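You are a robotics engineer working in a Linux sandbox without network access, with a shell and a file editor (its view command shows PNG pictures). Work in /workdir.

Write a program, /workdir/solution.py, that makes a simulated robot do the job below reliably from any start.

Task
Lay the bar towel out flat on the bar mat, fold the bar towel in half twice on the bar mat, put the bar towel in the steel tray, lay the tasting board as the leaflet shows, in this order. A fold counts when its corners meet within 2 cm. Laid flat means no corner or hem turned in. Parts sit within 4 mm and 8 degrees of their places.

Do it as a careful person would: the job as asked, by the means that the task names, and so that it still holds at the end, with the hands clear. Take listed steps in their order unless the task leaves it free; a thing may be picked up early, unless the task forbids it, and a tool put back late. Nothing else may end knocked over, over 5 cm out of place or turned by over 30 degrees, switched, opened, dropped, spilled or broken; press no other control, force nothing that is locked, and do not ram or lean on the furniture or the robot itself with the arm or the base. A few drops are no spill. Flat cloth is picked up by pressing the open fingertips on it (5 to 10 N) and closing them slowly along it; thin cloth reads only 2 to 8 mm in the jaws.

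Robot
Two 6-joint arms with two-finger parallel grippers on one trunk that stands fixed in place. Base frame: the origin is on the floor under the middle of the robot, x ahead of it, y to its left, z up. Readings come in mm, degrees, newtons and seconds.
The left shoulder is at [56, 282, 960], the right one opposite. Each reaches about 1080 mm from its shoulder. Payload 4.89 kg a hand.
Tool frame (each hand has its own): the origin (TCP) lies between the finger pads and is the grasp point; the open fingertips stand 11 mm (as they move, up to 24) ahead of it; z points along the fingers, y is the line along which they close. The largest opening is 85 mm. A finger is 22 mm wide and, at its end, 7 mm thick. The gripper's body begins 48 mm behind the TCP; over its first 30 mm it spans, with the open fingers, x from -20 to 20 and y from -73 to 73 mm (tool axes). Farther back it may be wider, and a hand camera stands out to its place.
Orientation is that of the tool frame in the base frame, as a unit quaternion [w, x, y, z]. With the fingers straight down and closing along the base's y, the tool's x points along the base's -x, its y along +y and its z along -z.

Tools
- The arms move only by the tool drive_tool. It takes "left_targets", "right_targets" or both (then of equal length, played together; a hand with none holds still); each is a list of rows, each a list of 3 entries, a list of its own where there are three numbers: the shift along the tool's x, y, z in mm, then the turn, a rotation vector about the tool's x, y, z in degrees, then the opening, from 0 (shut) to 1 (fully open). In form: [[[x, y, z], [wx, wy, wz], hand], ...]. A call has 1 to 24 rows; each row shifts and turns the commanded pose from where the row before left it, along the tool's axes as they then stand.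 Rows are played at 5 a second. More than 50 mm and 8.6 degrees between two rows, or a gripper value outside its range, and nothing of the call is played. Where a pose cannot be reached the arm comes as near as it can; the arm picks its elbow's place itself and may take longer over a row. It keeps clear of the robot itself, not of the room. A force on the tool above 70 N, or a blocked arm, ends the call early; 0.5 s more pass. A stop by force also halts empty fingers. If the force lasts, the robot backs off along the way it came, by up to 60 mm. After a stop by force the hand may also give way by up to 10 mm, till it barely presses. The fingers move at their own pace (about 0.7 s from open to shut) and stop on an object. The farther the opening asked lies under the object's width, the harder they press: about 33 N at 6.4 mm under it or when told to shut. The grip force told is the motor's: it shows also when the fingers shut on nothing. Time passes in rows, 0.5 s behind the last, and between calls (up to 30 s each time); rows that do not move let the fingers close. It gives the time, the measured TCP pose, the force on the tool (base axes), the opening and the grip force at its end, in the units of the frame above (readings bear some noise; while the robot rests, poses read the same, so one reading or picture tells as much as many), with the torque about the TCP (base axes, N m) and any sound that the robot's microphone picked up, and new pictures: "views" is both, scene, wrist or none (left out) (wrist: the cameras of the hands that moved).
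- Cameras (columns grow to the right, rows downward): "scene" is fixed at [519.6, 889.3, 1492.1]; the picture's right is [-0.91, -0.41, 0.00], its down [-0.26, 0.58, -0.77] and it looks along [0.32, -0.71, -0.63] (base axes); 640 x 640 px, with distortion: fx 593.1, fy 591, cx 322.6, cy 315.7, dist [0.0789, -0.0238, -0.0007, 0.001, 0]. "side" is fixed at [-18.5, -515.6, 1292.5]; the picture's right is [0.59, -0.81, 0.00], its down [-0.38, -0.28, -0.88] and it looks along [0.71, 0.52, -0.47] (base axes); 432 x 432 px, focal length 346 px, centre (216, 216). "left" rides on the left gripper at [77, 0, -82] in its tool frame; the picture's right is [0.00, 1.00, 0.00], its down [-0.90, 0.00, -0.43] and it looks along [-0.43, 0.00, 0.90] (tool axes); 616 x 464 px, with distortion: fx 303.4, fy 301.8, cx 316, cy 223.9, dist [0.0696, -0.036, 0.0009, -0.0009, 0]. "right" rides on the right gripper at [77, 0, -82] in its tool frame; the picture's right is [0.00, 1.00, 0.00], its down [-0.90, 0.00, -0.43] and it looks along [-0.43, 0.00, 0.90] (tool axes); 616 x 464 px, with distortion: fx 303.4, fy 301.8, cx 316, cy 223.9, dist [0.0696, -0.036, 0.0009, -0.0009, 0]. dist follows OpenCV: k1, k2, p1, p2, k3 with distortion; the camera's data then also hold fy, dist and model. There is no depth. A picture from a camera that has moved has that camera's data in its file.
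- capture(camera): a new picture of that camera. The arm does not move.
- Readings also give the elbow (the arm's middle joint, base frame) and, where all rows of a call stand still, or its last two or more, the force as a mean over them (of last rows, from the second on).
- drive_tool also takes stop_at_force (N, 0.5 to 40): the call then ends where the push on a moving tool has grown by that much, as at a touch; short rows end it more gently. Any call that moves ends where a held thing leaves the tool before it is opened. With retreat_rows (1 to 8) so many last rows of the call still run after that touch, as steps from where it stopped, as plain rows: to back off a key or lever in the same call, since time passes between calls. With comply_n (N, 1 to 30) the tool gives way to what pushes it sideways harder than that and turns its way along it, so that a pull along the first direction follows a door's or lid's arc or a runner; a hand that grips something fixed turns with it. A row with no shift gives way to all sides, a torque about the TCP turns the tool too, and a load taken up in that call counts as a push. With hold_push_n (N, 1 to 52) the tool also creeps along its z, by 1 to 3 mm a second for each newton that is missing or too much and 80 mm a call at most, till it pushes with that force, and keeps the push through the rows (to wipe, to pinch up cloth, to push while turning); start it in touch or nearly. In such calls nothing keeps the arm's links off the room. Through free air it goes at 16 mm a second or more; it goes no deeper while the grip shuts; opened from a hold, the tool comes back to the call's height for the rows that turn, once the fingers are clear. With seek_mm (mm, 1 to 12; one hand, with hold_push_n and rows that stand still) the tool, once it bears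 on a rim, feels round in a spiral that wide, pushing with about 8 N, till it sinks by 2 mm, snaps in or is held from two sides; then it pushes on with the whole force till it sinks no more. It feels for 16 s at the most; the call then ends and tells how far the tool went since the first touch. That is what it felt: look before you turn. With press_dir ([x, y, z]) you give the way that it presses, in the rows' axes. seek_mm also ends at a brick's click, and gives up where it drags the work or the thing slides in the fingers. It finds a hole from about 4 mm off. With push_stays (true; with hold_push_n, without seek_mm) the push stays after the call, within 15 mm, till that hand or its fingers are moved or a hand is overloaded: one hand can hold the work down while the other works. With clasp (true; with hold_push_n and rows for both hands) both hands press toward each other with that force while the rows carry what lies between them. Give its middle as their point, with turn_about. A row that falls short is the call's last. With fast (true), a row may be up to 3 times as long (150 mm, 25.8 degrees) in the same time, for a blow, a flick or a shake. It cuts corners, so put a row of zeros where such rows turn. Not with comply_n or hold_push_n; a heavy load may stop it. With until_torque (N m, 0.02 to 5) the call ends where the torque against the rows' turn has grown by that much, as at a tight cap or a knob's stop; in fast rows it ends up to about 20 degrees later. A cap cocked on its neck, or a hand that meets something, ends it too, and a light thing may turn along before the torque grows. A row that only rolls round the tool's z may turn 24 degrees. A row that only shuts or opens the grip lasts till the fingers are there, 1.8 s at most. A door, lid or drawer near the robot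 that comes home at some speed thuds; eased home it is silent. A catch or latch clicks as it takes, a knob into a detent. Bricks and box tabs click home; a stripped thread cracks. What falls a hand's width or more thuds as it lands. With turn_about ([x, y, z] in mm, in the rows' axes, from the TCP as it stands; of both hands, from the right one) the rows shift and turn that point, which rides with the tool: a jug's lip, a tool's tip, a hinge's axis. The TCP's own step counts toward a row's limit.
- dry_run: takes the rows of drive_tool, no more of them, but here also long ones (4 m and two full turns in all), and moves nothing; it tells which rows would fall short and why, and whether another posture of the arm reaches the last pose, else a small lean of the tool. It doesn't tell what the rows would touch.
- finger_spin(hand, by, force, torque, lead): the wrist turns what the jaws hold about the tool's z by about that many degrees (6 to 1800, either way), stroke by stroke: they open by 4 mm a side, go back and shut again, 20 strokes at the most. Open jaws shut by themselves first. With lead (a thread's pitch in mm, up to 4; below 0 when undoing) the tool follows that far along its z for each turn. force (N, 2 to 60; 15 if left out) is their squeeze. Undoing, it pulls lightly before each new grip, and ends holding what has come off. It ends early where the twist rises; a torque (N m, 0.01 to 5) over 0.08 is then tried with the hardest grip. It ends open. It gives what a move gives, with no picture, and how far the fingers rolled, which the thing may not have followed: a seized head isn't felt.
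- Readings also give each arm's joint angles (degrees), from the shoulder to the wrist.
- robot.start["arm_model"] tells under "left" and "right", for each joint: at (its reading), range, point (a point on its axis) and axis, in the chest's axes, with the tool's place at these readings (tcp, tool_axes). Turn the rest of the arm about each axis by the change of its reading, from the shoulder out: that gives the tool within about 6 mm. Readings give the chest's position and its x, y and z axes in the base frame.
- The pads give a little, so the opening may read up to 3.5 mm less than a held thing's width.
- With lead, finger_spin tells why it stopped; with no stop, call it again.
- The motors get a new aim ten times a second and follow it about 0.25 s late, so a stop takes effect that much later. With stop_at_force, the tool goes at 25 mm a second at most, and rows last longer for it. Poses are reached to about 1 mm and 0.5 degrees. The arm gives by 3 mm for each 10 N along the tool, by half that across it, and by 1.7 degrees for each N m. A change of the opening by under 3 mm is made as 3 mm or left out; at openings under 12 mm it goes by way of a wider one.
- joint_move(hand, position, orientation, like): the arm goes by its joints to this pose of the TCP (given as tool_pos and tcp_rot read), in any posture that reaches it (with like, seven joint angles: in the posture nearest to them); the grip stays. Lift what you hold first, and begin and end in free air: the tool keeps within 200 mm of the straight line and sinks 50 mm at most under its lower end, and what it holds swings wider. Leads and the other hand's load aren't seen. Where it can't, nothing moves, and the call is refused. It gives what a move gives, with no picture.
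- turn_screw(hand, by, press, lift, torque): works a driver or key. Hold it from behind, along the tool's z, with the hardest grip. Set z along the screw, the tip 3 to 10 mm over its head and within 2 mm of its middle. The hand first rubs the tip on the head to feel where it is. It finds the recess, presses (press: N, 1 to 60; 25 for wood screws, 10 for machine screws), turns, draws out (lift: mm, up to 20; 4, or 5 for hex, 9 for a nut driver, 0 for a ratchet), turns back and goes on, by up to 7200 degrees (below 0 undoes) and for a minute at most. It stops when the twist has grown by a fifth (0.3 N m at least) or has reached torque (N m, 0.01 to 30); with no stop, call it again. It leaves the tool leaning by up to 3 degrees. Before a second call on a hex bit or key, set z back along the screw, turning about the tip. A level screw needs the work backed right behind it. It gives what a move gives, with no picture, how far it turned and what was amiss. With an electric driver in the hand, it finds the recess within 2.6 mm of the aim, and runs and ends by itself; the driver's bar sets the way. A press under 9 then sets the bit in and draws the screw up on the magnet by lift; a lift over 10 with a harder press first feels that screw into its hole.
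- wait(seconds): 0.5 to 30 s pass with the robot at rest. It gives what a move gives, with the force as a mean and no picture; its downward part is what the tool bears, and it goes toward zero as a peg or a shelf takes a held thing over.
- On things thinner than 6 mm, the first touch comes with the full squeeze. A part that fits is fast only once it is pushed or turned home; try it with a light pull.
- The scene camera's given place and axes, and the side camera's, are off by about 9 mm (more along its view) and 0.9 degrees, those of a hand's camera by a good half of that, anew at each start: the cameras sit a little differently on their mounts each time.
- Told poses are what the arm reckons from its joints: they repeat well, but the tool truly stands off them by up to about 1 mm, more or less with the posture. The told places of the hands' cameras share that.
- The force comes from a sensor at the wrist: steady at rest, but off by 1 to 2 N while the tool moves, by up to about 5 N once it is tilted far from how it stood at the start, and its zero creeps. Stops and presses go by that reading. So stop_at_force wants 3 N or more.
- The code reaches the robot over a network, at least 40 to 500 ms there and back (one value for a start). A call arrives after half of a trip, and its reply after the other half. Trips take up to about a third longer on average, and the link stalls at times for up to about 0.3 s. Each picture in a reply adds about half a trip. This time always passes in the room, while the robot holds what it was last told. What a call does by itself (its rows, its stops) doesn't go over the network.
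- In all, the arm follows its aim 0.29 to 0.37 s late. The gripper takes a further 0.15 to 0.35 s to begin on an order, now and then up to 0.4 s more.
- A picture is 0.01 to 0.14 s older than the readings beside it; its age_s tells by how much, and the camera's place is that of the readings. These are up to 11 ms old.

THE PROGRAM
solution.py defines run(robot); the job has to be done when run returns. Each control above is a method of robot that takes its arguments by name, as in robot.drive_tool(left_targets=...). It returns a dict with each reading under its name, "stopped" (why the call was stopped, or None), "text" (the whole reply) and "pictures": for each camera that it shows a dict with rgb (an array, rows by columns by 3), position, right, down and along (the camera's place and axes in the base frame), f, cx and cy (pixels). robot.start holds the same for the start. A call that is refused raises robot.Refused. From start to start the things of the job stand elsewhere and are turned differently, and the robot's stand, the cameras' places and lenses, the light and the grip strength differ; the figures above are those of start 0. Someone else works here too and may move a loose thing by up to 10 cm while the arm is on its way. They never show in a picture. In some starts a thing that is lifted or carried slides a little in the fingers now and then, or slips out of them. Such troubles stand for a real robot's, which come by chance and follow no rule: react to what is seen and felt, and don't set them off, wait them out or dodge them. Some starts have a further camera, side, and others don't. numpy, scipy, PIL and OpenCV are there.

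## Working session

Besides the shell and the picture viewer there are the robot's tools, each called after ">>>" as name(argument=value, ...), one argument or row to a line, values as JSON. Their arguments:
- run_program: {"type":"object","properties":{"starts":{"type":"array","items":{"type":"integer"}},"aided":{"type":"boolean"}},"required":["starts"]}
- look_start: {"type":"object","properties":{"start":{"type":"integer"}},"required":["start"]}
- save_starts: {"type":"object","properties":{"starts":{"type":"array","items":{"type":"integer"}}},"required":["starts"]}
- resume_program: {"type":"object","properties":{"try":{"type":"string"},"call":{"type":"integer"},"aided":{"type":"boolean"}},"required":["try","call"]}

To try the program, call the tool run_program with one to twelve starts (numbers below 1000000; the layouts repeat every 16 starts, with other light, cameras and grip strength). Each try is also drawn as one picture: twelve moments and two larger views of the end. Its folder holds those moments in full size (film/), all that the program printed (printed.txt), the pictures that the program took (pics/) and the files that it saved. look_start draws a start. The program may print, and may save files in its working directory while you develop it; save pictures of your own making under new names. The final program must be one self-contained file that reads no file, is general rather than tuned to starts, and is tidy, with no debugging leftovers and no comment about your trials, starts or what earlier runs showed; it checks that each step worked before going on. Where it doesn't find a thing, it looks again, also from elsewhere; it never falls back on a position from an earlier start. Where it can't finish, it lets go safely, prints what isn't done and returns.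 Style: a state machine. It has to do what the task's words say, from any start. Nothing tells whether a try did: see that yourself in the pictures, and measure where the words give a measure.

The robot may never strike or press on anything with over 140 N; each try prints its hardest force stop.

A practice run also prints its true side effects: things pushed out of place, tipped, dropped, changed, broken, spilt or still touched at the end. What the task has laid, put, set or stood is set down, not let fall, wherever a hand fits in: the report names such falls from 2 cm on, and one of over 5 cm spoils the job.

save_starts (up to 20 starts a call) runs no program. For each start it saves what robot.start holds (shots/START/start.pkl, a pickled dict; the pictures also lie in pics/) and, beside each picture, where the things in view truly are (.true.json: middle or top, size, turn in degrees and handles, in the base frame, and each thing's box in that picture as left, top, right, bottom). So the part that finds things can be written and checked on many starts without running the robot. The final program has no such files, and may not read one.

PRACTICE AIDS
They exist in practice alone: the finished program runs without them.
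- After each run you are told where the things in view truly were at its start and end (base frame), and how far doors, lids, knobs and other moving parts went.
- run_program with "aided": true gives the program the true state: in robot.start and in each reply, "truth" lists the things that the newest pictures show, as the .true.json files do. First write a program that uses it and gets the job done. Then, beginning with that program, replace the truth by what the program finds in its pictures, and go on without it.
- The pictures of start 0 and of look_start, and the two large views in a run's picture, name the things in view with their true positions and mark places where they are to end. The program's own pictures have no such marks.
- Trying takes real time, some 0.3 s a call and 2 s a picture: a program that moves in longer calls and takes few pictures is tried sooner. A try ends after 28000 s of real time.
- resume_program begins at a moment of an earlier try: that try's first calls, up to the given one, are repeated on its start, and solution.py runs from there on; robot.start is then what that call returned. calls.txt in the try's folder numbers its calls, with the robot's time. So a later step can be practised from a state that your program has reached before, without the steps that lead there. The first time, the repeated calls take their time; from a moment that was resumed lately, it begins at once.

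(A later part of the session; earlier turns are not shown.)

```bash
cd /workdir; cat src/c_arms.py src/i_things.py
```

```text
# ---------------------------------------------------------------- arms

TIP = 24.0              # the shut fingertips stand this far ahead of the TCP
WIDEST = 85.0
FINGER_WIDTH = 22.0
WRIST = 266.0           # the wrist lies this far behind the fingertips
UPPER_ARM, FOREARM, WRIST_OFFSET, WRIST_LINK = 425.0, 392.0, 134.0, 100.0
WRIST_BEND = 267.0      # the most that the wrist bends up from the forearm, with a margin
ROWS_A_CALL = 24


def tip_retreat(gap):
    """How far the fingertips draw back as the grip opens."""
    return 13 * (gap / WIDEST) ** 2


@dataclass
class To:
    """A waypoint for a hand's fingertips; what is left out stays as it is."""
    tip: np.ndarray = None
    axes: np.ndarray = None
    gap: float = None
    by: tuple = (0, 0, 0)
    rows: int = 1
    step: float = 45.0


class Arms:
    def __init__(self, robot):
        self.robot = robot
        self.reply = robot.start
        self.gap = {hand: min(robot.start[hand + "_opening"], WIDEST) for hand in HANDS}
        self.mounts = {hand: np.zeros(6) for hand in HANDS}
        self.balance = {hand: 1.0 for hand in HANDS}
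        chest, chest_axes = vec(robot.start["chest position"]), np.array(robot.start["chest axes"])
        self.shoulder = {}
        for hand in HANDS:
            joints = chest + np.array(robot.start["arm_model"][hand]["point"]) @ chest_axes
            self.shoulder[hand] = vec(joints[0, :2], joints[1, 2])

    def axes(self, hand):
        w, x, y, z = self.reply[hand + "_tcp_rot"]
        return Rotation.from_quat([x, y, z, w]).as_matrix()

    def tip(self, hand):
        return vec(self.reply[hand + "_tool_pos"]) + TIP * self.axes(hand)[:, 2]

    def opening(self, hand):
        return self.reply[hand + "_opening"]

    def force(self, hand):
        return vec(self.reply[hand + "_ft_force"])

    def holds(self, hand):
        return self.gap[hand] < self.opening(hand) - 0.6

    def wrist(self, hand, tip, axes):
        """The wrist's place, the axis of its bend, and the level line square to the arm that points inward."""
        place = vec(tip) - WRIST * axes[:, 2]
        span = (place - self.shoulder[hand])[:2]
        skew = math.degrees(math.asin(min(WRIST_OFFSET / length(span), 1)))
        inward = vec(toward(heading(span) + SIDE[hand] * (skew - 90)), 0)
        return place, SIDE[hand] * unit(np.cross(inward, axes[:, 2])), inward

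    def roll(self, hand, tip, axes):
        """How far the last joint is turned from the middle of its range."""
        bend = self.wrist(hand, tip, axes)[1] @ axes
        return -heading((-bend[0], bend[1]))

    def links(self, hand, tip, axes):
        """Balls (middles, radii) that cover the arm and its hand in this pose, or None if it is out of reach."""
        shoulder, up = self.shoulder[hand], vec(0, 0, 1)
        wrist, bend, inward = self.wrist(hand, tip, axes)
        knuckle = wrist - WRIST_LINK * bend
        end = knuckle - WRIST_OFFSET * inward
        distance = length(end - shoulder)
        if distance > UPPER_ARM + FOREARM - 8 or length((wrist - shoulder)[:2]) < 2 * WRIST_OFFSET:
            return None
        along = (distance ** 2 + UPPER_ARM ** 2 - FOREARM ** 2) / (2 * distance)
        line = (end - shoulder) / distance
        elbow = shoulder + along * line + math.sqrt(UPPER_ARM ** 2 - along ** 2) * unit(up - line * line[2])
        outward = SIDE[hand] * np.cross(up, inward)
        forearm = heading(((end - elbow)[2], (end - elbow) @ outward)) % 360
        if forearm + heading((bend @ outward, bend[2])) > WRIST_BEND:
            return None
        palm = vec(tip) - 85 * axes[:, 2]
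        parts = [(shoulder + WRIST_OFFSET * inward, elbow + WRIST_OFFSET * inward, 65), (elbow, end, 50),
                 (end, knuckle, 55), (knuckle, wrist, 55), (wrist - 25 * axes[:, 2], palm - 40 * axes[:, 2], 52),
                 (palm - 45 * axes[:, 1], palm + 45 * axes[:, 1], 28), (palm, vec(tip), 22),
                 (palm - 30 * axes[:, 2], palm - 30 * axes[:, 2] + 80 * axes[:, 0], 32)]
        return (np.vstack([np.linspace(a, b, 8) for a, b, _ in parts]), np.repeat([r for _, _, r in parts], 8))

    def reaches(self, hand, tip, axes):
        return self.links(hand, tip, axes) is not None

    def clearance(self, poses):
        """The room left between the two arms at {hand: (tip, axes)}; far below zero if one is out of reach."""
        left, right = (self.links(hand, *poses.get(hand, (self.tip(hand), self.axes(hand)))) for hand in HANDS)
        if left is None or right is None:
            return -1000.0
        return float((np.linalg.norm(left[0][:, None] - right[0], axis=2) - left[1][:, None] - right[1]).min())

    def leaning(self, hand, tip, yaw=0.0, least=0.0):
        """Axes at this yaw that lean just enough to reach the tip, with both fingertips level; or None."""
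        outward = toward(yaw) @ (vec(tip) - self.shoulder[hand])[:2]
        for lean in np.arange(least, 36, 3.0):
            axes = hand_axes(yaw, math.copysign(lean, outward))
            if self.reaches(hand, tip, axes):
                return axes
        return None

    def rows_for(self, paths):
        """The rows that take each hand through its waypoints, all hands in step, and the TCP's place after each."""
        state = {hand: (self.tip(hand), self.axes(hand), self.gap[hand]) for hand in paths}
        rows, places = {hand: [] for hand in paths}, {hand: [] for hand in paths}
        for waypoints in itertools.zip_longest(*paths.values(), fillvalue=To()):
            count, legs = 1, {}
            for hand, goal in zip(paths, waypoints):
                tip, axes, gap = state[hand]
                state[hand] = ((tip if goal.tip is None else vec(goal.tip)) + goal.by,
                               axes if goal.axes is None else goal.axes, gap if goal.gap is None else goal.gap)
                shift = state[hand][0] - tip - TIP * (state[hand][1] - axes)[:, 2]
                spin = Rotation.from_matrix(axes.T @ state[hand][1]).as_rotvec(degrees=True)
                roll = self.roll(hand, *state[hand][:2]) - self.roll(hand, tip, axes)
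                if abs(roll) > 120 and length(spin) > 120 and roll * (axes @ spin)[2] < 0:
                    spin *= 1 - 360 / length(spin)
                legs[hand] = (tip - TIP * axes[:, 2], axes, gap, shift, spin)
                count = max(count, goal.rows, math.ceil(length(shift) / goal.step), math.ceil(length(spin) / 8.4))
            for (hand, (place, axes, gap, shift, spin)), i in itertools.product(legs.items(), range(count)):
                now = axes @ Rotation.from_rotvec(spin * i / count, degrees=True).as_matrix()
                opening = (gap + (state[hand][2] - gap) * (i + 1) / count) / WIDEST
                rows[hand].append([(shift @ now / count).tolist(), (spin / count).tolist(),
                                   float(np.clip(opening, 0, 1))])
                places[hand].append(place + shift * (i + 1) / count)
        return rows, places

    def move(self, paths, look=False, **options):
        """Play {hand: waypoints}. True unless the move was stopped or fell short."""
        rows, places = self.rows_for({hand: [way] if isinstance(way, To) else way for hand, way in paths.items()})
        total = len(next(iter(rows.values())))
        for first in range(0, total, ROWS_A_CALL):
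            last = min(first + ROWS_A_CALL, total)
            part = {hand + "_targets": rows[hand][first:last] for hand in rows}
            self.reply = self.robot.drive_tool(views="wrist" if look and last == total else "none", **part, **options)
            for hand in rows:
                self.gap[hand] = rows[hand][last - 1][2] * WIDEST
            off = max(length(self.reply[hand + "_tool_pos"] - places[hand][last - 1]) for hand in rows)
            if self.reply["stopped"] or (off > 10 and "hold_push_n" not in options):
                return False
        return True

    def picture(self, hand):
        shown = self.reply.get("pictures") or {}
        return shown[hand] if hand in shown else self.robot.capture(camera=hand)["pictures"][hand]

    def view(self, hand):
        return View(self.picture(hand), self.mounts[hand], self.balance[hand])

    def look(self, poses):
        """Take empty hands to {hand: (tip, axes)}, open them and give their views."""
        for _ in range(3):
            if self.move({hand: [To(tip, axes, WIDEST), To()] for hand, (tip, axes) in poses.items()}, look=True):
                break
        return [self.view(hand) for hand in poses]


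# ---------------------------------------------------------------- seeing rigid things

COLOURS = ("yellow", "red", "black", "blue")
BOARD_SIZE, BOARD_HEIGHT, SLOT_RIM = vec(110, 270), 22.5, 7.5
WELL_ROW, SLOT_ROW, WELL_DEPTH = 18.0, -36.0, 12.5
COLUMNS = vec(99, 33, -33, -99)
BLOCK_SIZE, SLOT_SIZE = vec(12, 44.5, 32), vec(14, 46)
GLASS_SIZE = vec(47, 47, 72)
TRAY_SIZE, TRAY_HEIGHT = vec(190, 240), 22.0
MAT_THICKNESS = 4.0


def ramp(values, none, full):
    return np.clip((values - none) / (full - none), 0, 1)


def likeness(view, colour):
    """For each pixel: how much it looks like this colour, from 0 to 1; the deepest black goes higher."""
    red, green, blue = np.moveaxis(np.log(blur(view.rgb, 0.7) + 4), -1, 0)
    reddish, yellowish = red - green, green - blue
    wood = (np.abs(reddish - 0.25) < 0.15) & (np.abs(yellowish - 0.25) < 0.15)
    wood = wood if wood.any() else ~wood
    light, warm = red - np.median(red[wood]), reddish + yellowish - np.median((reddish + yellowish)[wood])
    plain = ramp(reddish, 0.75, 0.55) * ramp(yellowish, 0.9, 0.7) * ramp(reddish + yellowish, -0.6, -0.35)
    return {"yellow": lambda: ramp(yellowish - np.maximum(reddish, 0.25), 0.15, 0.5),
            "red": lambda: ramp(reddish, 0.36, 0.58) * ramp(yellowish - reddish, 0.1, -0.1),
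            "blue": lambda: ramp(reddish + yellowish, -0.15, -0.5),
            "black": lambda: cv2.erode(plain, disc(2)) * np.clip(-1.3 * (light + np.maximum(warm, -0.5)), 0, 2.5),
            "steel": lambda: ramp(reddish + yellowish, 0.33, 0.2) * ramp(reddish, -0.25, -0.15),
            "bright": lambda: 4 * green}[colour]().astype(np.float32)


def ring(radius, z, middle=(0, 0)):
    return np.array([vec(middle + radius * toward(angle), z) for angle in range(0, 360, 12)])


def rectangle(size, z, middle=(0, 0)):
    return at_height(Box(vec(middle), 0, vec(size)).corners(), z)


def edges_of(faces, spacing=4.0):
    """Points along the edges of flat faces, which run counter-clockwise as seen from outside.

    Each comes with its edge's direction, its face's normal and that of the face beyond the edge, if there is one.
    """
    normals = [unit(np.cross(face[1] - face[0], face[2] - face[1])) for face in faces]
    sides = {(tuple(a), tuple(b)): normal
             for face, normal in zip(faces, normals) for a, b in zip(face, np.roll(face, -1, 0))}
    rows = []
    for (a, b), normal in sides.items():
        run = vec(b) - a
        count = max(round(length(run) / spacing), 1)
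        rows += [(a + run * (i + 0.5) / count, unit(run), normal, sides.get((b, a), np.zeros(3))) for i in range(count)]
    return np.array(rows)


def hole(face):
    """The edges of a hole of this outline."""
    return edges_of([face]) * np.array([1, -1, 1, 1])[:, None]


def walls(lower, upper):
    return [np.array([lower[i - 1], lower[i], upper[i], upper[i - 1]]) for i in range(len(lower))]


TOPPLE = turn((0, 1, 0), 90)        # lays a thing down with its top toward its heading


def toppled(edges, size):
    """The edges of a thing that lies with its middle over the origin."""
    edges = edges @ TOPPLE.T
    edges[:, 0] += (-size[2] / 2, 0, size[0] / 2)
    return edges


GLASS = edges_of(walls(ring(21.7, 24), ring(23.8, 40)) + walls(ring(23.8, 40), ring(23.3, 56)), 6)
GLASS_BODY = edges_of(walls(ring(19, 0), ring(21.7, 24)) + walls(ring(21.7, 24), ring(22.5, 72))
                      + [ring(22.5, 72), ring(19, 0)[::-1]], 6)
LABELS = edges_of(walls(rectangle((BLOCK_SIZE[0], 35), 16), rectangle((BLOCK_SIZE[0], 35), 24))[0::2], 3)
BLOCK = edges_of(walls(rectangle(BLOCK_SIZE[:2], 0), rectangle(BLOCK_SIZE[:2], BLOCK_SIZE[2]))
                 + [rectangle(BLOCK_SIZE[:2], BLOCK_SIZE[2]), rectangle(BLOCK_SIZE[:2], 0)[::-1]])
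TRAY = edges_of([rectangle(TRAY_SIZE, TRAY_HEIGHT)], 10)
BOARD = edges_of([rectangle(BOARD_SIZE, BOARD_HEIGHT)], 8)
BOARD_SIDES = edges_of(walls(rectangle(BOARD_SIZE, 0), rectangle(BOARD_SIZE, BOARD_HEIGHT)), 8)
SEATS = np.vstack([BOARD, BOARD_SIDES[BOARD_SIDES[:, 0, 2] == 0]]
                  + [hole(ring(22.5, BOARD_HEIGHT, (WELL_ROW, y))) for y in COLUMNS]
                  + [hole(rectangle(SLOT_SIZE, BOARD_HEIGHT + SLOT_RIM, (SLOT_ROW, y))) for y in COLUMNS])


def dot(a, b):
    return np.einsum("...i,...i", a, b)


def grid(*ranges):
    return np.array(list(itertools.product(*ranges)), float)


def placed(places):
    """Origins and axes of things at rows of (x, y, z, heading)."""
    return places[:, :3], Rotation.from_rotvec(places[:, 3:] * (0, 0, 1), degrees=True).as_matrix()


class Matcher:
    """Tells how well views show a thing of a given colour in one pose or another."""

    def __init__(self, views, colour):
        self.views = views
        self.images = [np.dstack([likeness(view, colour), np.log(blur(view.rgb, 0.7) + 12)]) for view in views]

    def scores(self, edges, origins, axes, reach):
        """From 0 to 1 for each pose: the contrast across the thing's outline, `reach` to either side of it."""
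        offsets, tangents, faces, beyond = edges.swapaxes(0, 1)[:, None] @ axes.swapaxes(1, 2)
        points = origins[:, None] + offsets
        total, count, whole = 0.0, 0.0, 0.0
        for view, image in zip(self.views, self.images):
            sight = view.position - points
            shown = (dot(faces, sight) > 0) & (dot(beyond, sight) <= 0)
            outward = np.cross(tangents, sight)
            outward *= reach / np.sqrt(dot(outward, outward))[..., None]
            (inner, seen), (outer, _) = view.sample(points - outward, image), view.sample(points + outward, image)
            change = inner - outer
            contrast = 0.7 * np.tanh(1.5 * change[..., 0]) / np.tanh(1.5)
            contrast += 0.3 * np.tanh(2 * np.sqrt(dot(change[..., 1:], change[..., 1:])))
            total += (contrast * (shown & seen)).sum(1)
            count += (shown & seen).sum(1)
            whole += shown.mean(0).sum() / len(self.views)
        return total / np.maximum(count + 1, whole * min(0.6 * len(self.views), 1.5))

    def refine(self, edges, start, spans, poses_of=placed):
        """The best values within about their spans of `start`, by ever finer grids, and their score."""
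        best, steps = vec(start), vec(spans) / 2
        while steps[:2].max() > 0.08:
            tried = best + grid(*[np.arange(-2, 3) * step if step else [0] for step in steps])
            best = tried[self.scores(edges, *poses_of(tried), max(steps[:2].max(), 0.8)).argmax()]
            steps = steps / 2
        return best, float(self.scores(edges, *poses_of(best[None]), 2.0)[0])

    def search(self, edges, area, step, angles, rise=0):
        """The best (x, y, z, heading) in an area and its score; z is the area's, give or take `rise`."""
        spots = area.world(grid(*[np.arange(-side / 2, side / 2, step) for side in area.size]))
        middles = at_height(spots, area.z + edges[:, 0, 2].mean())[None]
        votes = np.zeros(len(spots))
        for view, image in zip(self.views, self.images):
            sizes = np.sort(np.ptp(edges[:, 0, :2], axis=0)) * view.focal[0] / (view.position[2] - area.z)
            narrow, wide = (np.ones((int(size) + 1,) * 2) for size in sizes * (1, 1.3))
            stands_out, seen = view.sample(middles, cv2.dilate(image[..., 0], narrow) - cv2.erode(image[..., 0], wide))
            votes += seen[0] * (np.minimum(stands_out[0], 1) - 0.65)
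        places = np.array([vec(spot, area.z, angle) for spot in spots[votes > 0] for angle in angles])
        if not len(places):
            return vec(area.middle, area.z, 0), 0.0
        for some, kept in ((edges[::5], 300), (edges, 1)):
            scores = np.concatenate([self.scores(some, *placed(places[i:i + 300]), step)
                                     for i in range(0, len(places), 300)])
            places = places[np.argsort(-scores)[:kept]]
        return self.refine(edges, places[0], (step, step, rise, np.ptp(angles[:2])))


def order_on_leaflet(view):
    """The colours of the name blocks in the leaflet's view from above, from the robot's left; or None."""
    images = {colour: likeness(view, colour) for colour in COLOURS}
    blobs = []
    for colour in ("yellow", "red", "blue"):
        _, _, stats, middles = cv2.connectedComponentsWithStats((images[colour] > 0.5).astype(np.uint8))
        blobs += [(colour, middle) for (_, _, wide, high, area), middle in zip(stats, middles)
                  if 40 < area < 1500 and wide > 1.5 * high]
    along = np.linspace(-0.22, 0.22, 7)
    best, order = 0.6, None
    for (first, a), (second, b) in itertools.combinations(blobs, 2):
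        for row in itertools.permutations(COLOURS) if first != second else ():
            pitch = (b - a) / (row.index(second) - row.index(first))
            if not 15 < pitch[0] < 90 or abs(pitch[1]) > 0.6 * pitch[0]:
                continue
            marks = []
            for i, colour in enumerate(row):
                middle = a + (i - row.index(first)) * pitch
                inside = middle + along[:, None] * pitch
                around = np.vstack([inside + 0.25 * left_of(pitch), inside - 0.25 * left_of(pitch),
                                    middle + 0.5 * np.array([pitch, -pitch])])
                inner, outer = (map_coordinates(images[colour], pixels.T[::-1], order=1) for pixels in (inside, around))
                marks.append(inner.mean() - outer.mean())
            if min(marks) > best:
                best, order = min(marks), row if view.axes[0, 1] < 0 else row[::-1]
    note('leaflet', best, order)
    return order
```

```bash
cd /workdir; cat src/j_board.py
```

```text
# ---------------------------------------------------------------- laying the tasting board

LIKELY, SURE = 0.5, 0.7     # scores of a thing that is seen
CLEAR = 95.0                # carried this high, a part passes over all glasses


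@dataclass(frozen=True, eq=False)
class Kind:
    name: str
    edges: np.ndarray
    size: np.ndarray
    grip: float         # the fingertips' height over its foot
    row: float          # its seats: how far ahead of the board's middle they are,
    floor: float        # how high their floors
    rim: float          # and their rims lie over the table,
    yaw: float          # and how the hand is turned there
    pale: float         # this far from its middle toward its top, it is paler than at the same distance below
    round: bool


GLASSES = Kind("taster glass", GLASS, GLASS_SIZE, 36, WELL_ROW, BOARD_HEIGHT - WELL_DEPTH, BOARD_HEIGHT, 70, -36, True)
BLOCKS = Kind("name block", BLOCK, BLOCK_SIZE, 15, SLOT_ROW, BOARD_HEIGHT, BOARD_HEIGHT + SLOT_RIM, 0, 4, False)


@dataclass(eq=False)
class Part:
    kind: Kind
    colour: str
    place: np.ndarray   # x, y, z and heading
    lying: bool = False

    @property
    def size(self):
        return self.kind.size[::-1] if self.lying else self.kind.size

    @property
    def round(self):
        return self.kind.round and not self.lying

    @property
    def edges(self):
        return toppled(self.kind.edges, self.kind.size) if self.lying else self.kind.edges

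    def distance(self, points):
        """How far the points are from it."""
        local = Box(self.place[:2], self.place[3], self.size[:2]).local(points)
        if self.round:
            aside = np.linalg.norm(local, axis=1) - self.size[0] / 2
        else:
            aside = np.linalg.norm(np.maximum(np.abs(local) - self.size[:2] / 2, 0), axis=1)
        return np.hypot(np.maximum(aside, 0), np.maximum(points[:, 2] - self.place[2] - self.size[2], 0))


@dataclass
class Grip:
    """A held part's origin and axes, from the fingertips along the tool's axes."""
    origin: np.ndarray
    axes: np.ndarray

    def at(self, place, **pace):
        """The waypoint that puts the part at (x, y, z, heading)."""
        axes = turn((0, 0, 1), place[3]) @ self.axes.T
        return To(place[:3] - axes @ self.origin, axes, **pace)


def raised(place, by):
    return place + (0, 0, by, 0)


def hand_balls(gap):
    """Balls that cover the fingers and the camera, from the fingertips along the tool's axes, and their radii."""
    balls = [(x, side * (gap / 2 + out), -back, radius) for x in (-6, 6) for side in (1, -1)
             for out, back, radius in ((3.5, 6, 5), (6, 20, 8), (11, 36, 11), (19, 54, 13), (27, 76, 14))]
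    return np.array(balls + [(85, y, -112, 22) for y in (-8, 8)], float)


class Laying:
    """The left hand at work on the tasting board."""

    def __init__(self, arms, mat):
        self.arms, self.mat = arms, mat
        self.table = mat.z - MAT_THICKNESS
        self.board, self.order = None, None
        self.seated = set()

    def move(self, *waypoints, **options):
        return self.arms.move({"left": list(waypoints)}, **options)

    def look(self, point, up, lean, yaw=0.0):
        """A view with the open hand that high over a point of the table."""
        tip = vec(point, self.table + up)
        axes = self.arms.leaning("left", tip, yaw, lean)
        return self.arms.look({"left": (tip, hand_axes(yaw, lean) if axes is None else axes)})[0]

    def fit_board(self, view, place, spans):
        """Set the board's place by the edges that a view shows above the fingers. True if they are there."""
        origin, axes = placed(place[None])
        pixels = view.project(origin + SEATS[:, 0] @ axes[0].T)
        shown = view.sees(pixels) & (pixels[:, 1] < (FINGER_ROW - 0.035) * len(view.rgb))
        place, score = Matcher([view], "bright").refine(SEATS[shown], place, spans) if shown.sum() > 20 else (place, 0)
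        note('board', place.round(1).tolist(), round(score * 100))
        if score > LIKELY:
            self.board = Box(place[:2], place[3], BOARD_SIZE, self.table)
        return score > LIKELY

    def find_board(self):
        """Find the board beside the mat and fit its seats from close by."""
        area = Box(self.mat.world((-40, self.mat.size[1] / 2 + 190)), self.mat.angle, vec(320, 380), self.table)
        for ahead, aside in ((-120, -30), (-40, 110), (-160, 110), (-40, -140)):
            view = self.look(area.world((ahead, aside)), 290, 12)
            place, _ = Matcher([view], "beige").search(BOARD, area, 8, np.arange(-60, 61, 6))
            if self.fit_board(self.look(place[:2] + (10, 0), 150, 0), place, (6, 6, 0, 3)):
                return
        raise Trouble("the tasting board was not found")

    def read_leaflet(self):
        """Read the colours in the board's columns, until two views agree on them."""
        read = []
        for ahead, aside, up in ((140, -60, 210), (140, -150, 210), (140, 40, 210), (140, -240, 230), (70, -100, 260),
                                 (140, 130, 230), (70, -200, 260), (70, 0, 260)):
            self.order = order_on_leaflet(self.look(self.board.world((ahead, aside)), up, 25))
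            if self.order and self.order in read:
                return
            read.append(self.order)
        raise Trouble("the leaflet could not be read")

    def seat(self, kind, colour):
        column = COLUMNS[self.order.index(colour)]
        return vec(self.board.world((kind.row, column)), self.table + kind.floor, self.board.angle)

    def check_seats(self, kinds):
        """Look which parts of these kinds sit in their seats. True if all do."""
        views = [self.look(self.board.world(spot), 190, 4) for spot in ((-45, 65), (-10, -65))]
        for kind, colour in itertools.product(kinds, self.order):
            seat = self.seat(kind, colour)
            shown = kind.edges[kind.edges[:, 0, 2] > kind.rim - kind.floor]
            place, score = Matcher(views, colour).refine(shown, seat, (3, 3, 6, 0))
            note('check', kind.name, colour, (place - seat).round(1).tolist(), round(score * 100))
            if score > 0.4 and length((place - seat)[:2]) < 5.5 and abs(place[2] - seat[2]) < 5.5:
                self.seated.add((kind, colour))
            else:
                self.seated.discard((kind, colour))
        return not any(self.missing(kind) for kind in kinds)

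    def missing(self, kind):
        return [colour for colour in self.order if (kind, colour) not in self.seated]

    def find_part(self, views, kind, colour):
        """The likeliest way in which the views show a part, standing or lying, on the table or the board; or None."""
        table = Box(self.board.world((110, -30)), self.board.angle, vec(440, 680), self.table)
        board = replace(self.board, z=self.table + BOARD_HEIGHT)
        matcher, best, found = Matcher(views, colour), LIKELY, None
        for (area, rise), lying in itertools.product(((table, 0), (board, 8)), (False, True)):
            part = Part(kind, colour, None, lying)
            part.place, score = matcher.search(part.edges, area, 4, [0] if part.round else np.arange(-90, 90, 15), rise)
            note('found', kind.name, colour, lying, part.place, round(score * 100))
            if score > best:
                best, found = score, part
            if score > SURE:
                break
        if found and self.mat.outside(found.place) < 0:
            found.place[2] = self.mat.z
        return found

    def find_parts(self, kind):
        """The parts of a kind that are not yet seated, as many as can be seen."""
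        colours, parts = self.missing(kind), []
        for spots in (((50, -70), (50, 100)), ((130, -190), (130, 0)), ((130, 200), (-40, 200)),
                      ((-60, -100), (-60, 60)), ((-20, -340), (20, -200))):
            views = [self.look(self.board.world(spot), 215, 18) for spot in spots]
            parts = [part for colour in colours if (part := self.find_part(views, kind, colour))]
            if parts:
                break
        return parts

    def grasp(self, part, others):
        """The fingertips' place and the hand's axes that take a part with the most room, and that room."""
        width = part.size[1]
        height = max(part.size[2] / 2 - 10, 2) if part.lying else part.kind.grip
        tip = part.place[:3] + (0, 0, height - tip_retreat(width))
        balls = hand_balls(width + 16)
        best = (-math.inf, None, -math.inf)
        for yaw in range(-90, 91, 15) if part.round else [wrap(part.place[3], 180)]:
            axes = self.arms.leaning("left", tip + (0, 0, CLEAR + 10), yaw)
            if axes is not None:
                lifted = tip + (0, 0, max(FINGER_WIDTH / 2 * length(axes[:2, 2]) - height + 1, 0))
                points = lifted + balls[:, :3] @ axes.T
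                room = min([(other.distance(points) - balls[:, 3]).min() for other in others] + [10])
                merit = room - abs(yaw) / 30 - 10 * length(axes[:2, 2])
                best = (merit, To(lifted, axes), room) if merit > best[0] else best
        return best[1:]

    def sight(self, part, others):
        """Look at a part from close by and set its place right. Gives the view, or None if it is not there."""
        for _ in range(3):
            grasp, _ = self.grasp(part, others)
            if grasp is None:
                return None
            back = unit(grasp.axes[:, 0] * (1, 1, 0))
            view = self.arms.look({"left": (vec(grasp.tip[:2], part.place[2] + CLEAR) + 25 * back, grasp.axes)})[0]
            place, score = Matcher([view], part.colour).refine(part.edges, part.place, (8, 8, 0, 0 if part.round else 10))
            note('close', part.colour, place, round(score * 100))
            shift, part.place = length((place - part.place)[:2]), place
            if score < LIKELY:
                return None
            if shift < 6:
                return view
        return None

    def take(self, part, grasp):
        """Pick a part up at this waypoint. Gives the grip, or None."""
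        arms, width = self.arms, part.size[1]
        above = vec(grasp.tip[:2], part.place[2] + CLEAR)
        self.move(To(above, grasp.axes, width + 16), To(rows=2))
        reached = self.move(To(grasp.tip, step=10), To(), stop_at_force=8)
        if reached:
            self.move(To(gap=width - 12, rows=4), To(rows=3))
        note('gripped', reached)
        if not reached or abs(arms.opening("left") - width + 1) > 5:
            self.move(To(gap=width + 16), To(rows=3), To(above, step=20))
            return None
        axes = arms.axes("left")
        return Grip(axes.T @ (part.place[:3] - arms.tip("left")) * (1, 0, 1),
                    axes.T @ turn((0, 0, 1), heading(axes[:, 1]) - 90))

    def carry(self, grip, place, **options):
        """Take the held part over the others to a place in the air. False, with the hand open, if it got lost."""
        clear = vec(place[:2], self.table + CLEAR, place[3])
        carried = self.move(To(by=(0, 0, CLEAR - 5), step=20), grip.at(clear, step=30), grip.at(place, step=20),
                            To(rows=2), **options)
        if carried and self.arms.holds("left"):
            return True
        note('SLIP')
        if self.arms.holds("left"):
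            self.move(To(by=(0, 0, -2 * CLEAR), step=10), stop_at_force=4)
        self.release(WIDEST - 20)
        return False

    def release(self, width):
        self.move(To(gap=width + 7, rows=2), To(rows=3), To(by=(0, 0, 25), step=10), To(by=(0, 0, 60)))

    def set_down(self, part, grip, place):
        """Set the held part down on a level spot. True if it got there."""
        if not self.carry(grip, raised(place, 20)):
            return False
        self.move(grip.at(raised(place, -20), step=3), stop_at_force=3)
        self.move(To(rows=4), hold_push_n=3, press_dir=self.downward())
        self.release(part.size[1])
        return True

    def downward(self):
        return (-self.arms.axes("left")[2]).tolist()

    def height_over(self, grip, place):
        return (self.arms.tip("left") + self.arms.axes("left") @ grip.origin)[2] - place[2]

    def shift_in_hand(self, view, part, grip):
        """How far the view shows the held part off its place in the grip, and the score of that."""
        tip, axes = self.arms.tip("left"), self.arms.axes("left")

        def poses_of(shifts):
            return tip + (at_height(shifts, 0) + grip.origin) @ axes.T, np.tile(axes @ grip.axes, (len(shifts), 1, 1))

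        shift, score = Matcher([view], part.colour).refine(part.edges, (0, 0), (4, 3), poses_of)
        note('in hand', shift.round(1).tolist(), round(score * 100))
        return vec(shift, 0), score

    def put(self, part, grip, wary):
        """Set the held part in its seat. True if it went in; if not, it is put back where it stood.

        When `wary`, it is also put back if it has slid in the fingers.
        """
        kind, turned = part.kind, vec(0, 0, 0, part.kind.yaw)
        depth = kind.rim - kind.floor
        home = vec(part.place[:3], heading(self.arms.axes("left")[:, 1]) - 90)
        if not self.carry(grip, raised(self.seat(kind, part.colour) + turned, depth + (22 if kind.round else 40)), look=True):
            return False
        snapshot('hover')
        view = self.arms.view("left")
        shift, score = self.shift_in_hand(view, part, grip)
        if (self.fit_board(view, vec(self.board.middle, self.table, self.board.angle), (5, 5, 0, 2))
                and not (wary and (score < 0.6 or abs(shift[0]) > 3.5))):
            seat, grip = self.seat(kind, part.colour) + turned, replace(grip, origin=grip.origin + shift)
            self.move(grip.at(raised(seat, depth + 5), step=10), To(rows=2))
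            self.move(grip.at(raised(seat, -12), step=2.5), stop_at_force=4)
            self.move(To(rows=6), hold_push_n=4, press_dir=self.downward())
            high = self.height_over(grip, seat)
            note('down', high, self.arms.force("left"))
            if high > depth / 2:
                self.move(To(rows=10), hold_push_n=8, seek_mm=4, press_dir=self.downward())
                note('sought', self.height_over(grip, seat), self.arms.force("left"))
            if self.height_over(grip, seat) < max(depth / 2, high - 0.7 * depth):
                self.release(part.size[1])
                snapshot('put')
                return True
        note('PUT BACK')
        self.set_down(part, grip, raised(home, 0) if self.board.outside(home) > 0 else self.spare_spot(home[3]))
        return False

    def spare_spot(self, angle):
        return vec(self.mat.world((-75, self.mat.size[1] / 2 - 110)), self.mat.z, angle)

    def stand_up(self, part, grip):
        """Lay the held, fallen part on the mat, take it again aslant and tip it upright."""
        kind, yaw = part.kind, heading(self.arms.axes("left")[:, 1]) - 90
        part.place = self.spare_spot(self.mat.angle + math.copysign(90, yaw))
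        view = self.set_down(part, grip, part.place) and self.sight(part, [])
        if not view:
            return
        snapshot('lying')
        middle = part.place[:2] + toward(part.place[3]) * np.array([[kind.pale], [-kind.pale]])
        strips = middle[:, None] + np.linspace(-14, 14, 15)[:, None] * toward(part.place[3] + 90)
        ahead, behind = view.sample(at_height(strips, self.mat.z + part.size[2] * (0.5 if kind.round else 1)))[0].mean((1, 2))
        note('ends', ahead, behind)
        part.place[3] = wrap(part.place[3] + (0 if ahead > behind else 180))
        tip = part.place[:3] + (0, 0, max(part.size[2] / 2 - 5, 10))
        grip = self.take(part, To(tip, hand_axes(part.place[3], -50)))
        if grip:
            foot = grip.origin + grip.axes @ (-kind.size[2] / 2, 0, kind.size[0] / 2)
            self.set_down(part, Grip(foot, grip.axes @ TOPPLE), part.place)
            snapshot('stood')

    def lay(self, kind):
        """Seat all parts of a kind that are not yet seated."""
        tries = Counter()
        while self.missing(kind):
            parts = self.find_parts(kind)
            if not parts:
                raise Trouble(f"the {self.missing(kind)[0]} {kind.name} was not found")
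            around = parts + [Part(*seated, self.seat(*seated)) for seated in self.seated]
            others = {part: [other for other in around if other is not part] for part in parts}
            part = max(parts, key=lambda part: min(self.grasp(part, others[part])[1], 3) - 10 * tries[part.colour])
            tries[part.colour] += 1
            if tries[part.colour] > 6:
                raise Trouble(f"the {part.colour} {kind.name} could not be seated")
            note('TAKE', part.colour, kind.name)
            grip = self.sight(part, others[part]) and self.take(part, self.grasp(part, others[part])[0])
            if grip and part.lying:
                self.stand_up(part, grip)
            elif grip and self.put(part, grip, wary=tries[part.colour] < 3):
                self.seated.add((kind, part.colour))
            else:
                self.find_board()
```

```bash
cd /workdir; cat src/d_towel_sight.py src/e_survey.py src/f_towel_work.py src/z_dev.py
```

```text
# ---------------------------------------------------------------- seeing the towel

TOWEL_SIZE = vec(337, 256)


@dataclass
class Corner:
    """A point of the towel's outline at which it turns outward."""
    point: np.ndarray       # where the two sides meet
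    tip: np.ndarray         # the nearest point of the cloth
    sides: tuple            # the directions of the two sides, away from it
    index: int              # its place on the outline
    clean: float            # from 0 to 1: how much it looks like a bare, square corner of one layer


class Towel:
    """The towel seen from above: the green that all views agree on."""

    def __init__(self, views, middle, reach, z):
        plans = [Plan(view, middle, reach, z) for view in views]
        self.plan = plans[0]
        greens = [plan.rgb[..., 1] - (plan.rgb[..., 0] + plan.rgb[..., 2]) / 2 for plan in plans]
        agreed, seen = np.ones(self.plan.seen.shape, bool), np.zeros(self.plan.seen.shape, bool)
        for plan, green in zip(plans, greens):
            surely = opened(greenness(blur(plan.rgb, 1.5)) > 0.55, 4)
            level = blur(green * surely, 5) / np.maximum(blur(surely, 5), 1e-3)
            near = cv2.dilate(surely.astype(np.uint8), disc(8)) > 0
            agreed &= (near & (blur(green, 0.7) > 0.45 * level) & (greenness(blur(plan.rgb, 0.7)) > 0.1)) | surely | ~plan.seen
            seen |= plan.seen
        outline = self.plan.outline(opened(agreed & seen, 1))
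        self.found = outline is not None and cv2.contourArea(outline.astype(np.float32)) > 3000
        if not self.found:
            return
        self.mask = cv2.fillPoly(np.zeros(seen.shape, np.uint8), [(outline - self.plan.origin).round().astype(int)], 1)
        self.area = float(self.mask.sum())
        self.middle = self.plan.points[self.mask > 0].mean(0)
        self.whole = not (cv2.dilate(np.pad(self.mask, 1), disc(2)) > 0)[~np.pad(seen, 1)].any()
        self.depth = cv2.distanceTransform(self.mask, cv2.DIST_L2, 5)
        slopes = [np.hypot(*np.gradient(blur(np.log(plan.rgb[..., 1] + 8), 2))) * plan.seen for plan in plans]
        self.creases = np.max(slopes, 0) * (self.depth > 6)
        self.outline = self.resampled(outline)
        self.corners = self.find_corners()

    @staticmethod
    def resampled(outline):
        """The outline, smoothed, with a point every millimetre."""
        ring = gaussian_filter1d(outline, 1.2, axis=0, mode="wrap")
        ring = np.vstack([ring, ring[:1]])
        run = vec(0, np.cumsum(np.linalg.norm(np.diff(ring, axis=0), axis=1)))
        return np.column_stack([np.interp(np.arange(run[-1]), run, ring[:, axis]) for axis in (0, 1)])

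    def find_corners(self):
        ring = self.outline
        before, after = ring - np.roll(ring, 24, 0), np.roll(ring, -24, 0) - ring
        bend = wrap(np.degrees(np.arctan2(after[:, 1], after[:, 0]) - np.arctan2(before[:, 1], before[:, 0])))
        bend = gaussian_filter1d(bend, 2, mode="wrap")
        peaks = (bend > 38) & (bend >= np.max([np.roll(bend, k) for k in range(-22, 23)], 0))
        return [self.corner_at(i) for i in np.flatnonzero(peaks)]

    def corner_at(self, index):
        lines, crooked = [], 0.0
        for way in (1, -1):
            side = self.outline.take(index + way * np.arange(16, 60), 0, mode="wrap")
            direction = np.linalg.svd(side - side.mean(0))[2][0]
            direction *= np.sign(direction @ (side[-1] - side[0]))
            lines.append((side.mean(0), direction))
            crooked = max(crooked, float(np.std((side - side.mean(0)) @ left_of(direction))))
        (a, u), (b, v) = lines
        angle = (heading(v) - heading(u)) % 360
        tip = point = self.outline[index]
        if 45 < angle < 135:
            meeting = a + u * np.linalg.solve(np.column_stack([u, -v]), b - a)[0]
            if length(meeting - tip) < 25:
                point = meeting
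                tip = self.outline[np.linalg.norm(self.outline - point, axis=1).argmin()]
        near = (np.linalg.norm(self.plan.points - tip, axis=2) < 55) & (self.depth > 6)
        creased = np.percentile(self.creases[near], 95) if near.any() else 1.0
        flaws = vec((angle - 90) / 18, crooked / 1.5, length(point - tip) / 9, creased / 0.022)
        return Corner(point, tip, (u, v), index, float(np.exp(-flaws @ flaws / 2)))

    def edge_end(self, corner, way):
        """Where the straight edge ends that leaves a corner counter-clockwise (way 1) or clockwise (-1)."""
        run = self.outline.take(corner.index + way * np.arange(10, TOWEL_SIZE[0] + 30, dtype=int), 0, mode="wrap")
        run = run - corner.point
        count = 30
        while count < len(run) and np.abs(run[10:count] @ left_of(unit(run[count]))).max() < 4 + count / 40:
            count += 1
        end = corner.point + run[count - 1]
        other = min(self.corners, key=lambda other: length(other.tip - end))
        if other is not corner and length(other.tip - end) < 30:
            return other.point, other.clean
        return corner.point + run[max(count - 30, 0)], 0.0

    def inside(self, points):
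        """How far within the outline the points lie."""
        return self.plan.at(self.depth, points)


# ---------------------------------------------------------------- the survey

def over_mat(mat, ahead, left, up):
    return vec(mat.world((ahead, left)), mat.z + up)


def survey(arms):
    """Find the mat, feel its height and set both hand cameras right by its edges."""
    height = arms.shoulder["left"][2]
    mat = None
    for ahead, aside, lean in ((700, 140, 0), (620, 140, 15), (650, 330, 5)):
        views = arms.look({hand: (vec(ahead, SIDE[hand] * aside, height + 140), hand_axes(0, lean)) for hand in HANDS})
        mat = mat_from_pair(views)
        if mat:
            break
    else:
        raise Trouble("the bar mat was not found")

    pictures = [(hand, view.picture) for hand, view in zip(HANDS, views)]
    for ahead, aside, up, yaw, lean in ((-110, 150, 230, 0, 20), (-20, 150, 240, 70, 0), (-20, 150, 220, -70, 0)):
        views = arms.look({hand: (over_mat(mat, ahead, SIDE[hand] * aside, up), hand_axes(mat.angle + yaw, lean))
                           for hand in HANDS})
        pictures += [(hand, view.picture) for hand, view in zip(HANDS, views)]
    arms.mounts, mat, misfit = calibrate(pictures, mat, touched=False)
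    if misfit > 1.0:
        raise Trouble("the pictures of the bar mat do not agree")
    arms.balance = {hand: colour_balance(View(picture, arms.mounts[hand]), mat) for hand, picture in pictures[:2]}

    spots = {hand: over_mat(mat, -90, SIDE[hand] * 110, 0) for hand in HANDS}
    arms.move({hand: [To(spots[hand] + (0, 0, 110), hand_axes(mat.angle), 0), To(spots[hand] + (0, 0, 14))]
               for hand in HANDS})
    for _ in range(4):
        arms.move({hand: To(rows=8) for hand in HANDS}, hold_push_n=5)
        if all(arms.force(hand)[2] > 3.5 for hand in HANDS):
            mat.z = min(arms.tip(hand)[2] for hand in HANDS)
            arms.mounts, mat, _ = calibrate(pictures, mat, touched=True)
            break
    arms.move({hand: To(by=(0, 0, 120)) for hand in HANDS})
    return mat


def mat_from_pair(views):
    """The mat, with its height from the shift between two views; or None."""
    z = views[0].position[2] - 450
    mats = [find_mat(view, z) for view in views]
    if not all(mats):
        return None
    base = (views[0].position - views[1].position)[:2]
    scale = 1 / (1 - (mats[0].middle - mats[1].middle) @ base / (base @ base))
    middle = np.mean([view.position[:2] + (mat.middle - view.position[:2]) * scale
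                      for view, mat in zip(views, mats)], 0)
    if np.abs(mats[0].size / mats[1].size - 1).max() > 0.12 or not 0.6 < scale < 1.5:
        return None
    return Box(middle, (mats[0].angle + mats[1].angle) / 2, (mats[0].size + mats[1].size) / 2 * scale,
               views[0].position[2] - 450 * scale)


# ---------------------------------------------------------------- cloth in two hands

PAR = dict(brush=16, over=0, phi=22, inset=24, gap1=27, in1=40, pleat=12, inf=40, upf=5, adv=0, ret=5, oh=24, upl=6, tiltf=72, D=40, ins=44, ts=(6, 9), fs=6)
ROOM = 12.0             # the least room between the two arms


@dataclass
class Stance:
    """Both hands side by side, closing along the heading `angle`.

    `up` is the fingertips' height over the mat. The hands lean apart by `splay` and point ahead by `tilt`.
    Their cameras are on the outer sides, unless they are turned inward by a `flip` of 180.
    """
    middle: np.ndarray
    angle: float
    span: float
    up: float = 0.0
    splay: tuple = (4.0, 4.0)
    tilt: float = 0.0
    flip: tuple = (0, 0)

    def but(self, ahead=0.0, **changes):
        changed = replace(self, **changes)
        return replace(changed, middle=changed.middle + ahead * toward(changed.angle))

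    def blend(self, other, share):
        return Stance(*(np.add(np.multiply(a, 1 - share), np.multiply(b, share))
                        for a, b in zip(vars(self).values(), vars(other).values())))


class Hands:
    """Both hands at work on cloth."""

    def __init__(self, arms, mat):
        self.arms, self.mat = arms, mat
        self.flip = (0, 0)

    def poses(self, stance):
        line = toward(stance.angle + 90)
        return {hand: (vec(stance.middle + SIDE[hand] * line * stance.span / 2, self.mat.z + stance.up),
                       turn(vec(-line, 0), stance.tilt)
                       @ hand_axes(stance.angle + SIDE[hand] * (flip - 90), lean, stance.angle - SIDE[hand] * 90))
                for hand, lean, flip in zip(HANDS, stance.splay, stance.flip)}

    def fits(self, stance):
        poses = self.poses(stance)
        yaws = (stance.angle + SIDE[hand] * (flip - 90) for hand, flip in zip(HANDS, stance.flip))
        rolls = (yaw + wrap(self.arms.roll(hand, *poses[hand]) - yaw) for hand, yaw in zip(HANDS, yaws))
        return max(map(abs, rolls)) < 170 and self.arms.clearance(poses) > ROOM

    def eased(self, stance, rise=0):
        """The stance with the least further lean at which it fits, or None.

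        With a `rise` it keeps its tilt and also fits that much higher.
        """
        changes = itertools.product((0, 6, 12, 18, 24, -10, -16, -22, -30), repeat=2)
        changes = itertools.product(changes, (0,) if rise else (0, 10, 20, 30, 40, 50, -10, -20))
        for splay, tilt in sorted(changes, key=lambda change: length(vec(change[0], 0.8 * change[1]))):
            tried = stance.but(splay=tuple(np.add(stance.splay, splay)), tilt=stance.tilt + tilt)
            if self.fits(tried) and (not rise or self.fits(tried.but(up=tried.up + rise))):
                return tried
        return None

    def at(self, stance, **pace):
        return {hand: To(tip, axes, **pace) for hand, (tip, axes) in self.poses(stance).items()}

    def near(self, stance, **pace):
        return self.at(self.eased(stance) or stance, **pace)

    def both(self, *stations, hands=HANDS, **options):
        """Move both hands through stations, each one waypoint for both or one for each."""
        return self.arms.move({hand: [station if isinstance(station, To) else station[hand] for station in stations]
                               for hand in hands}, **options)

    def one(self, hand, *stations, **options):
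        return self.both(*stations, hands=[hand], **options)

    def carry(self, *stations):
        """True if the hands arrive and both still hold cloth."""
        return self.both(*stations) and all(self.arms.holds(hand) for hand in HANDS)

    def rise(self, hands=HANDS):
        for _ in range(2):
            if self.arms.move({hand: [To(by=(0, 0, 20), rows=2), To(by=(0, 0, 80))] for hand in hands}):
                return

    def clamp(self, hands=HANDS, lift=2):
        """Ease off the mat and shut the grips by stages, so that they follow the cloth as it gives. True if all hold."""
        arms = self.arms
        arms.move({hand: [To(by=(0, 0, lift)), To(gap=7), To(gap=3.5), To(gap=0), To(rows=2)] for hand in hands})
        for _ in range(3):
            weak = [hand for hand in hands if arms.reply[hand + "_grip_force"] < 18 or arms.opening(hand) > 7]
            note('grip', *[arms.reply[hand + "_grip_force"] for hand in hands])
            if not weak:
                break
            arms.move({hand: [To(by=(0, 0, lift), gap=3.5), To(rows=2), To(gap=0), To(rows=2)] for hand in weak})
        return all(arms.holds(hand) for hand in hands)

    def pinch(self, stance, gap):
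        """Press the open fingertips on the cloth and pinch up a pleat in each hand. True if both have one."""
        self.flip = stance.flip
        if not self.both(self.at(stance.but(up=80), gap=gap), To(), self.at(stance.but(up=6), step=25)):
            return False
        self.both(To(rows=3), To(gap=14, rows=5), hold_push_n=6)
        return self.clamp()

    def let_go(self, hands=HANDS):
        arms = self.arms
        arms.move({hand: [To(gap=22, by=(0, 0, 2), rows=2), To(rows=3), To(by=-35 * arms.axes(hand)[:, 2], rows=4),
                          To(by=(0, 0, 70))] for hand in hands})

    def put_down(self):
        """After a slip: lower whatever the hands still hold to the mat, and let go."""
        arms, mat = self.arms, self.mat
        holding = [hand for hand in HANDS if arms.holds(hand)]
        if len(holding) == 2:
            span = min(length(arms.tip("left") - arms.tip("right")), 300)
            self.both(self.near(Stance(mat.world((-50, 0)), mat.angle, span, 10, flip=self.flip), step=30))
        elif holding:
            hand, other = holding[0], OTHER[holding[0]]
            arms.move({other: [To(by=(0, 0, 60)), To(over_mat(mat, -160, SIDE[other] * 330, 330), hand_axes(mat.angle))]})
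            up = max(arms.tip(hand)[2] - mat.z, 120)
            arms.move({hand: [To(over_mat(mat, -30, -SIDE[hand] * 40, up), hand_axes(mat.angle)),
                              To(over_mat(mat, -30, SIDE[hand] * 130, 10), step=30)]})
        self.let_go(holding or HANDS)

    def see(self):
        """The towel on and around the mat, from both hands held high."""
        views = self.arms.look({hand: (over_mat(self.mat, -80, SIDE[hand] * 140, 370), hand_axes(self.mat.angle))
                                for hand in HANDS})
        return Towel(views, self.mat.middle, (300, 520), self.mat.z + 1)

    def see_closely(self, hand, middle):
        """The towel around a place, from two sides with one hand."""
        views = []
        for aside in (60, -60):
            tip = vec(middle + (-130, aside), self.mat.z + 230)
            views += self.arms.look({hand: (tip, self.arms.leaning(hand, tip, least=12))})
        return Towel(views, middle, 260, self.mat.z)


def note(*a): pass
def snapshot(t): pass
def remedy(w,t): return False
```

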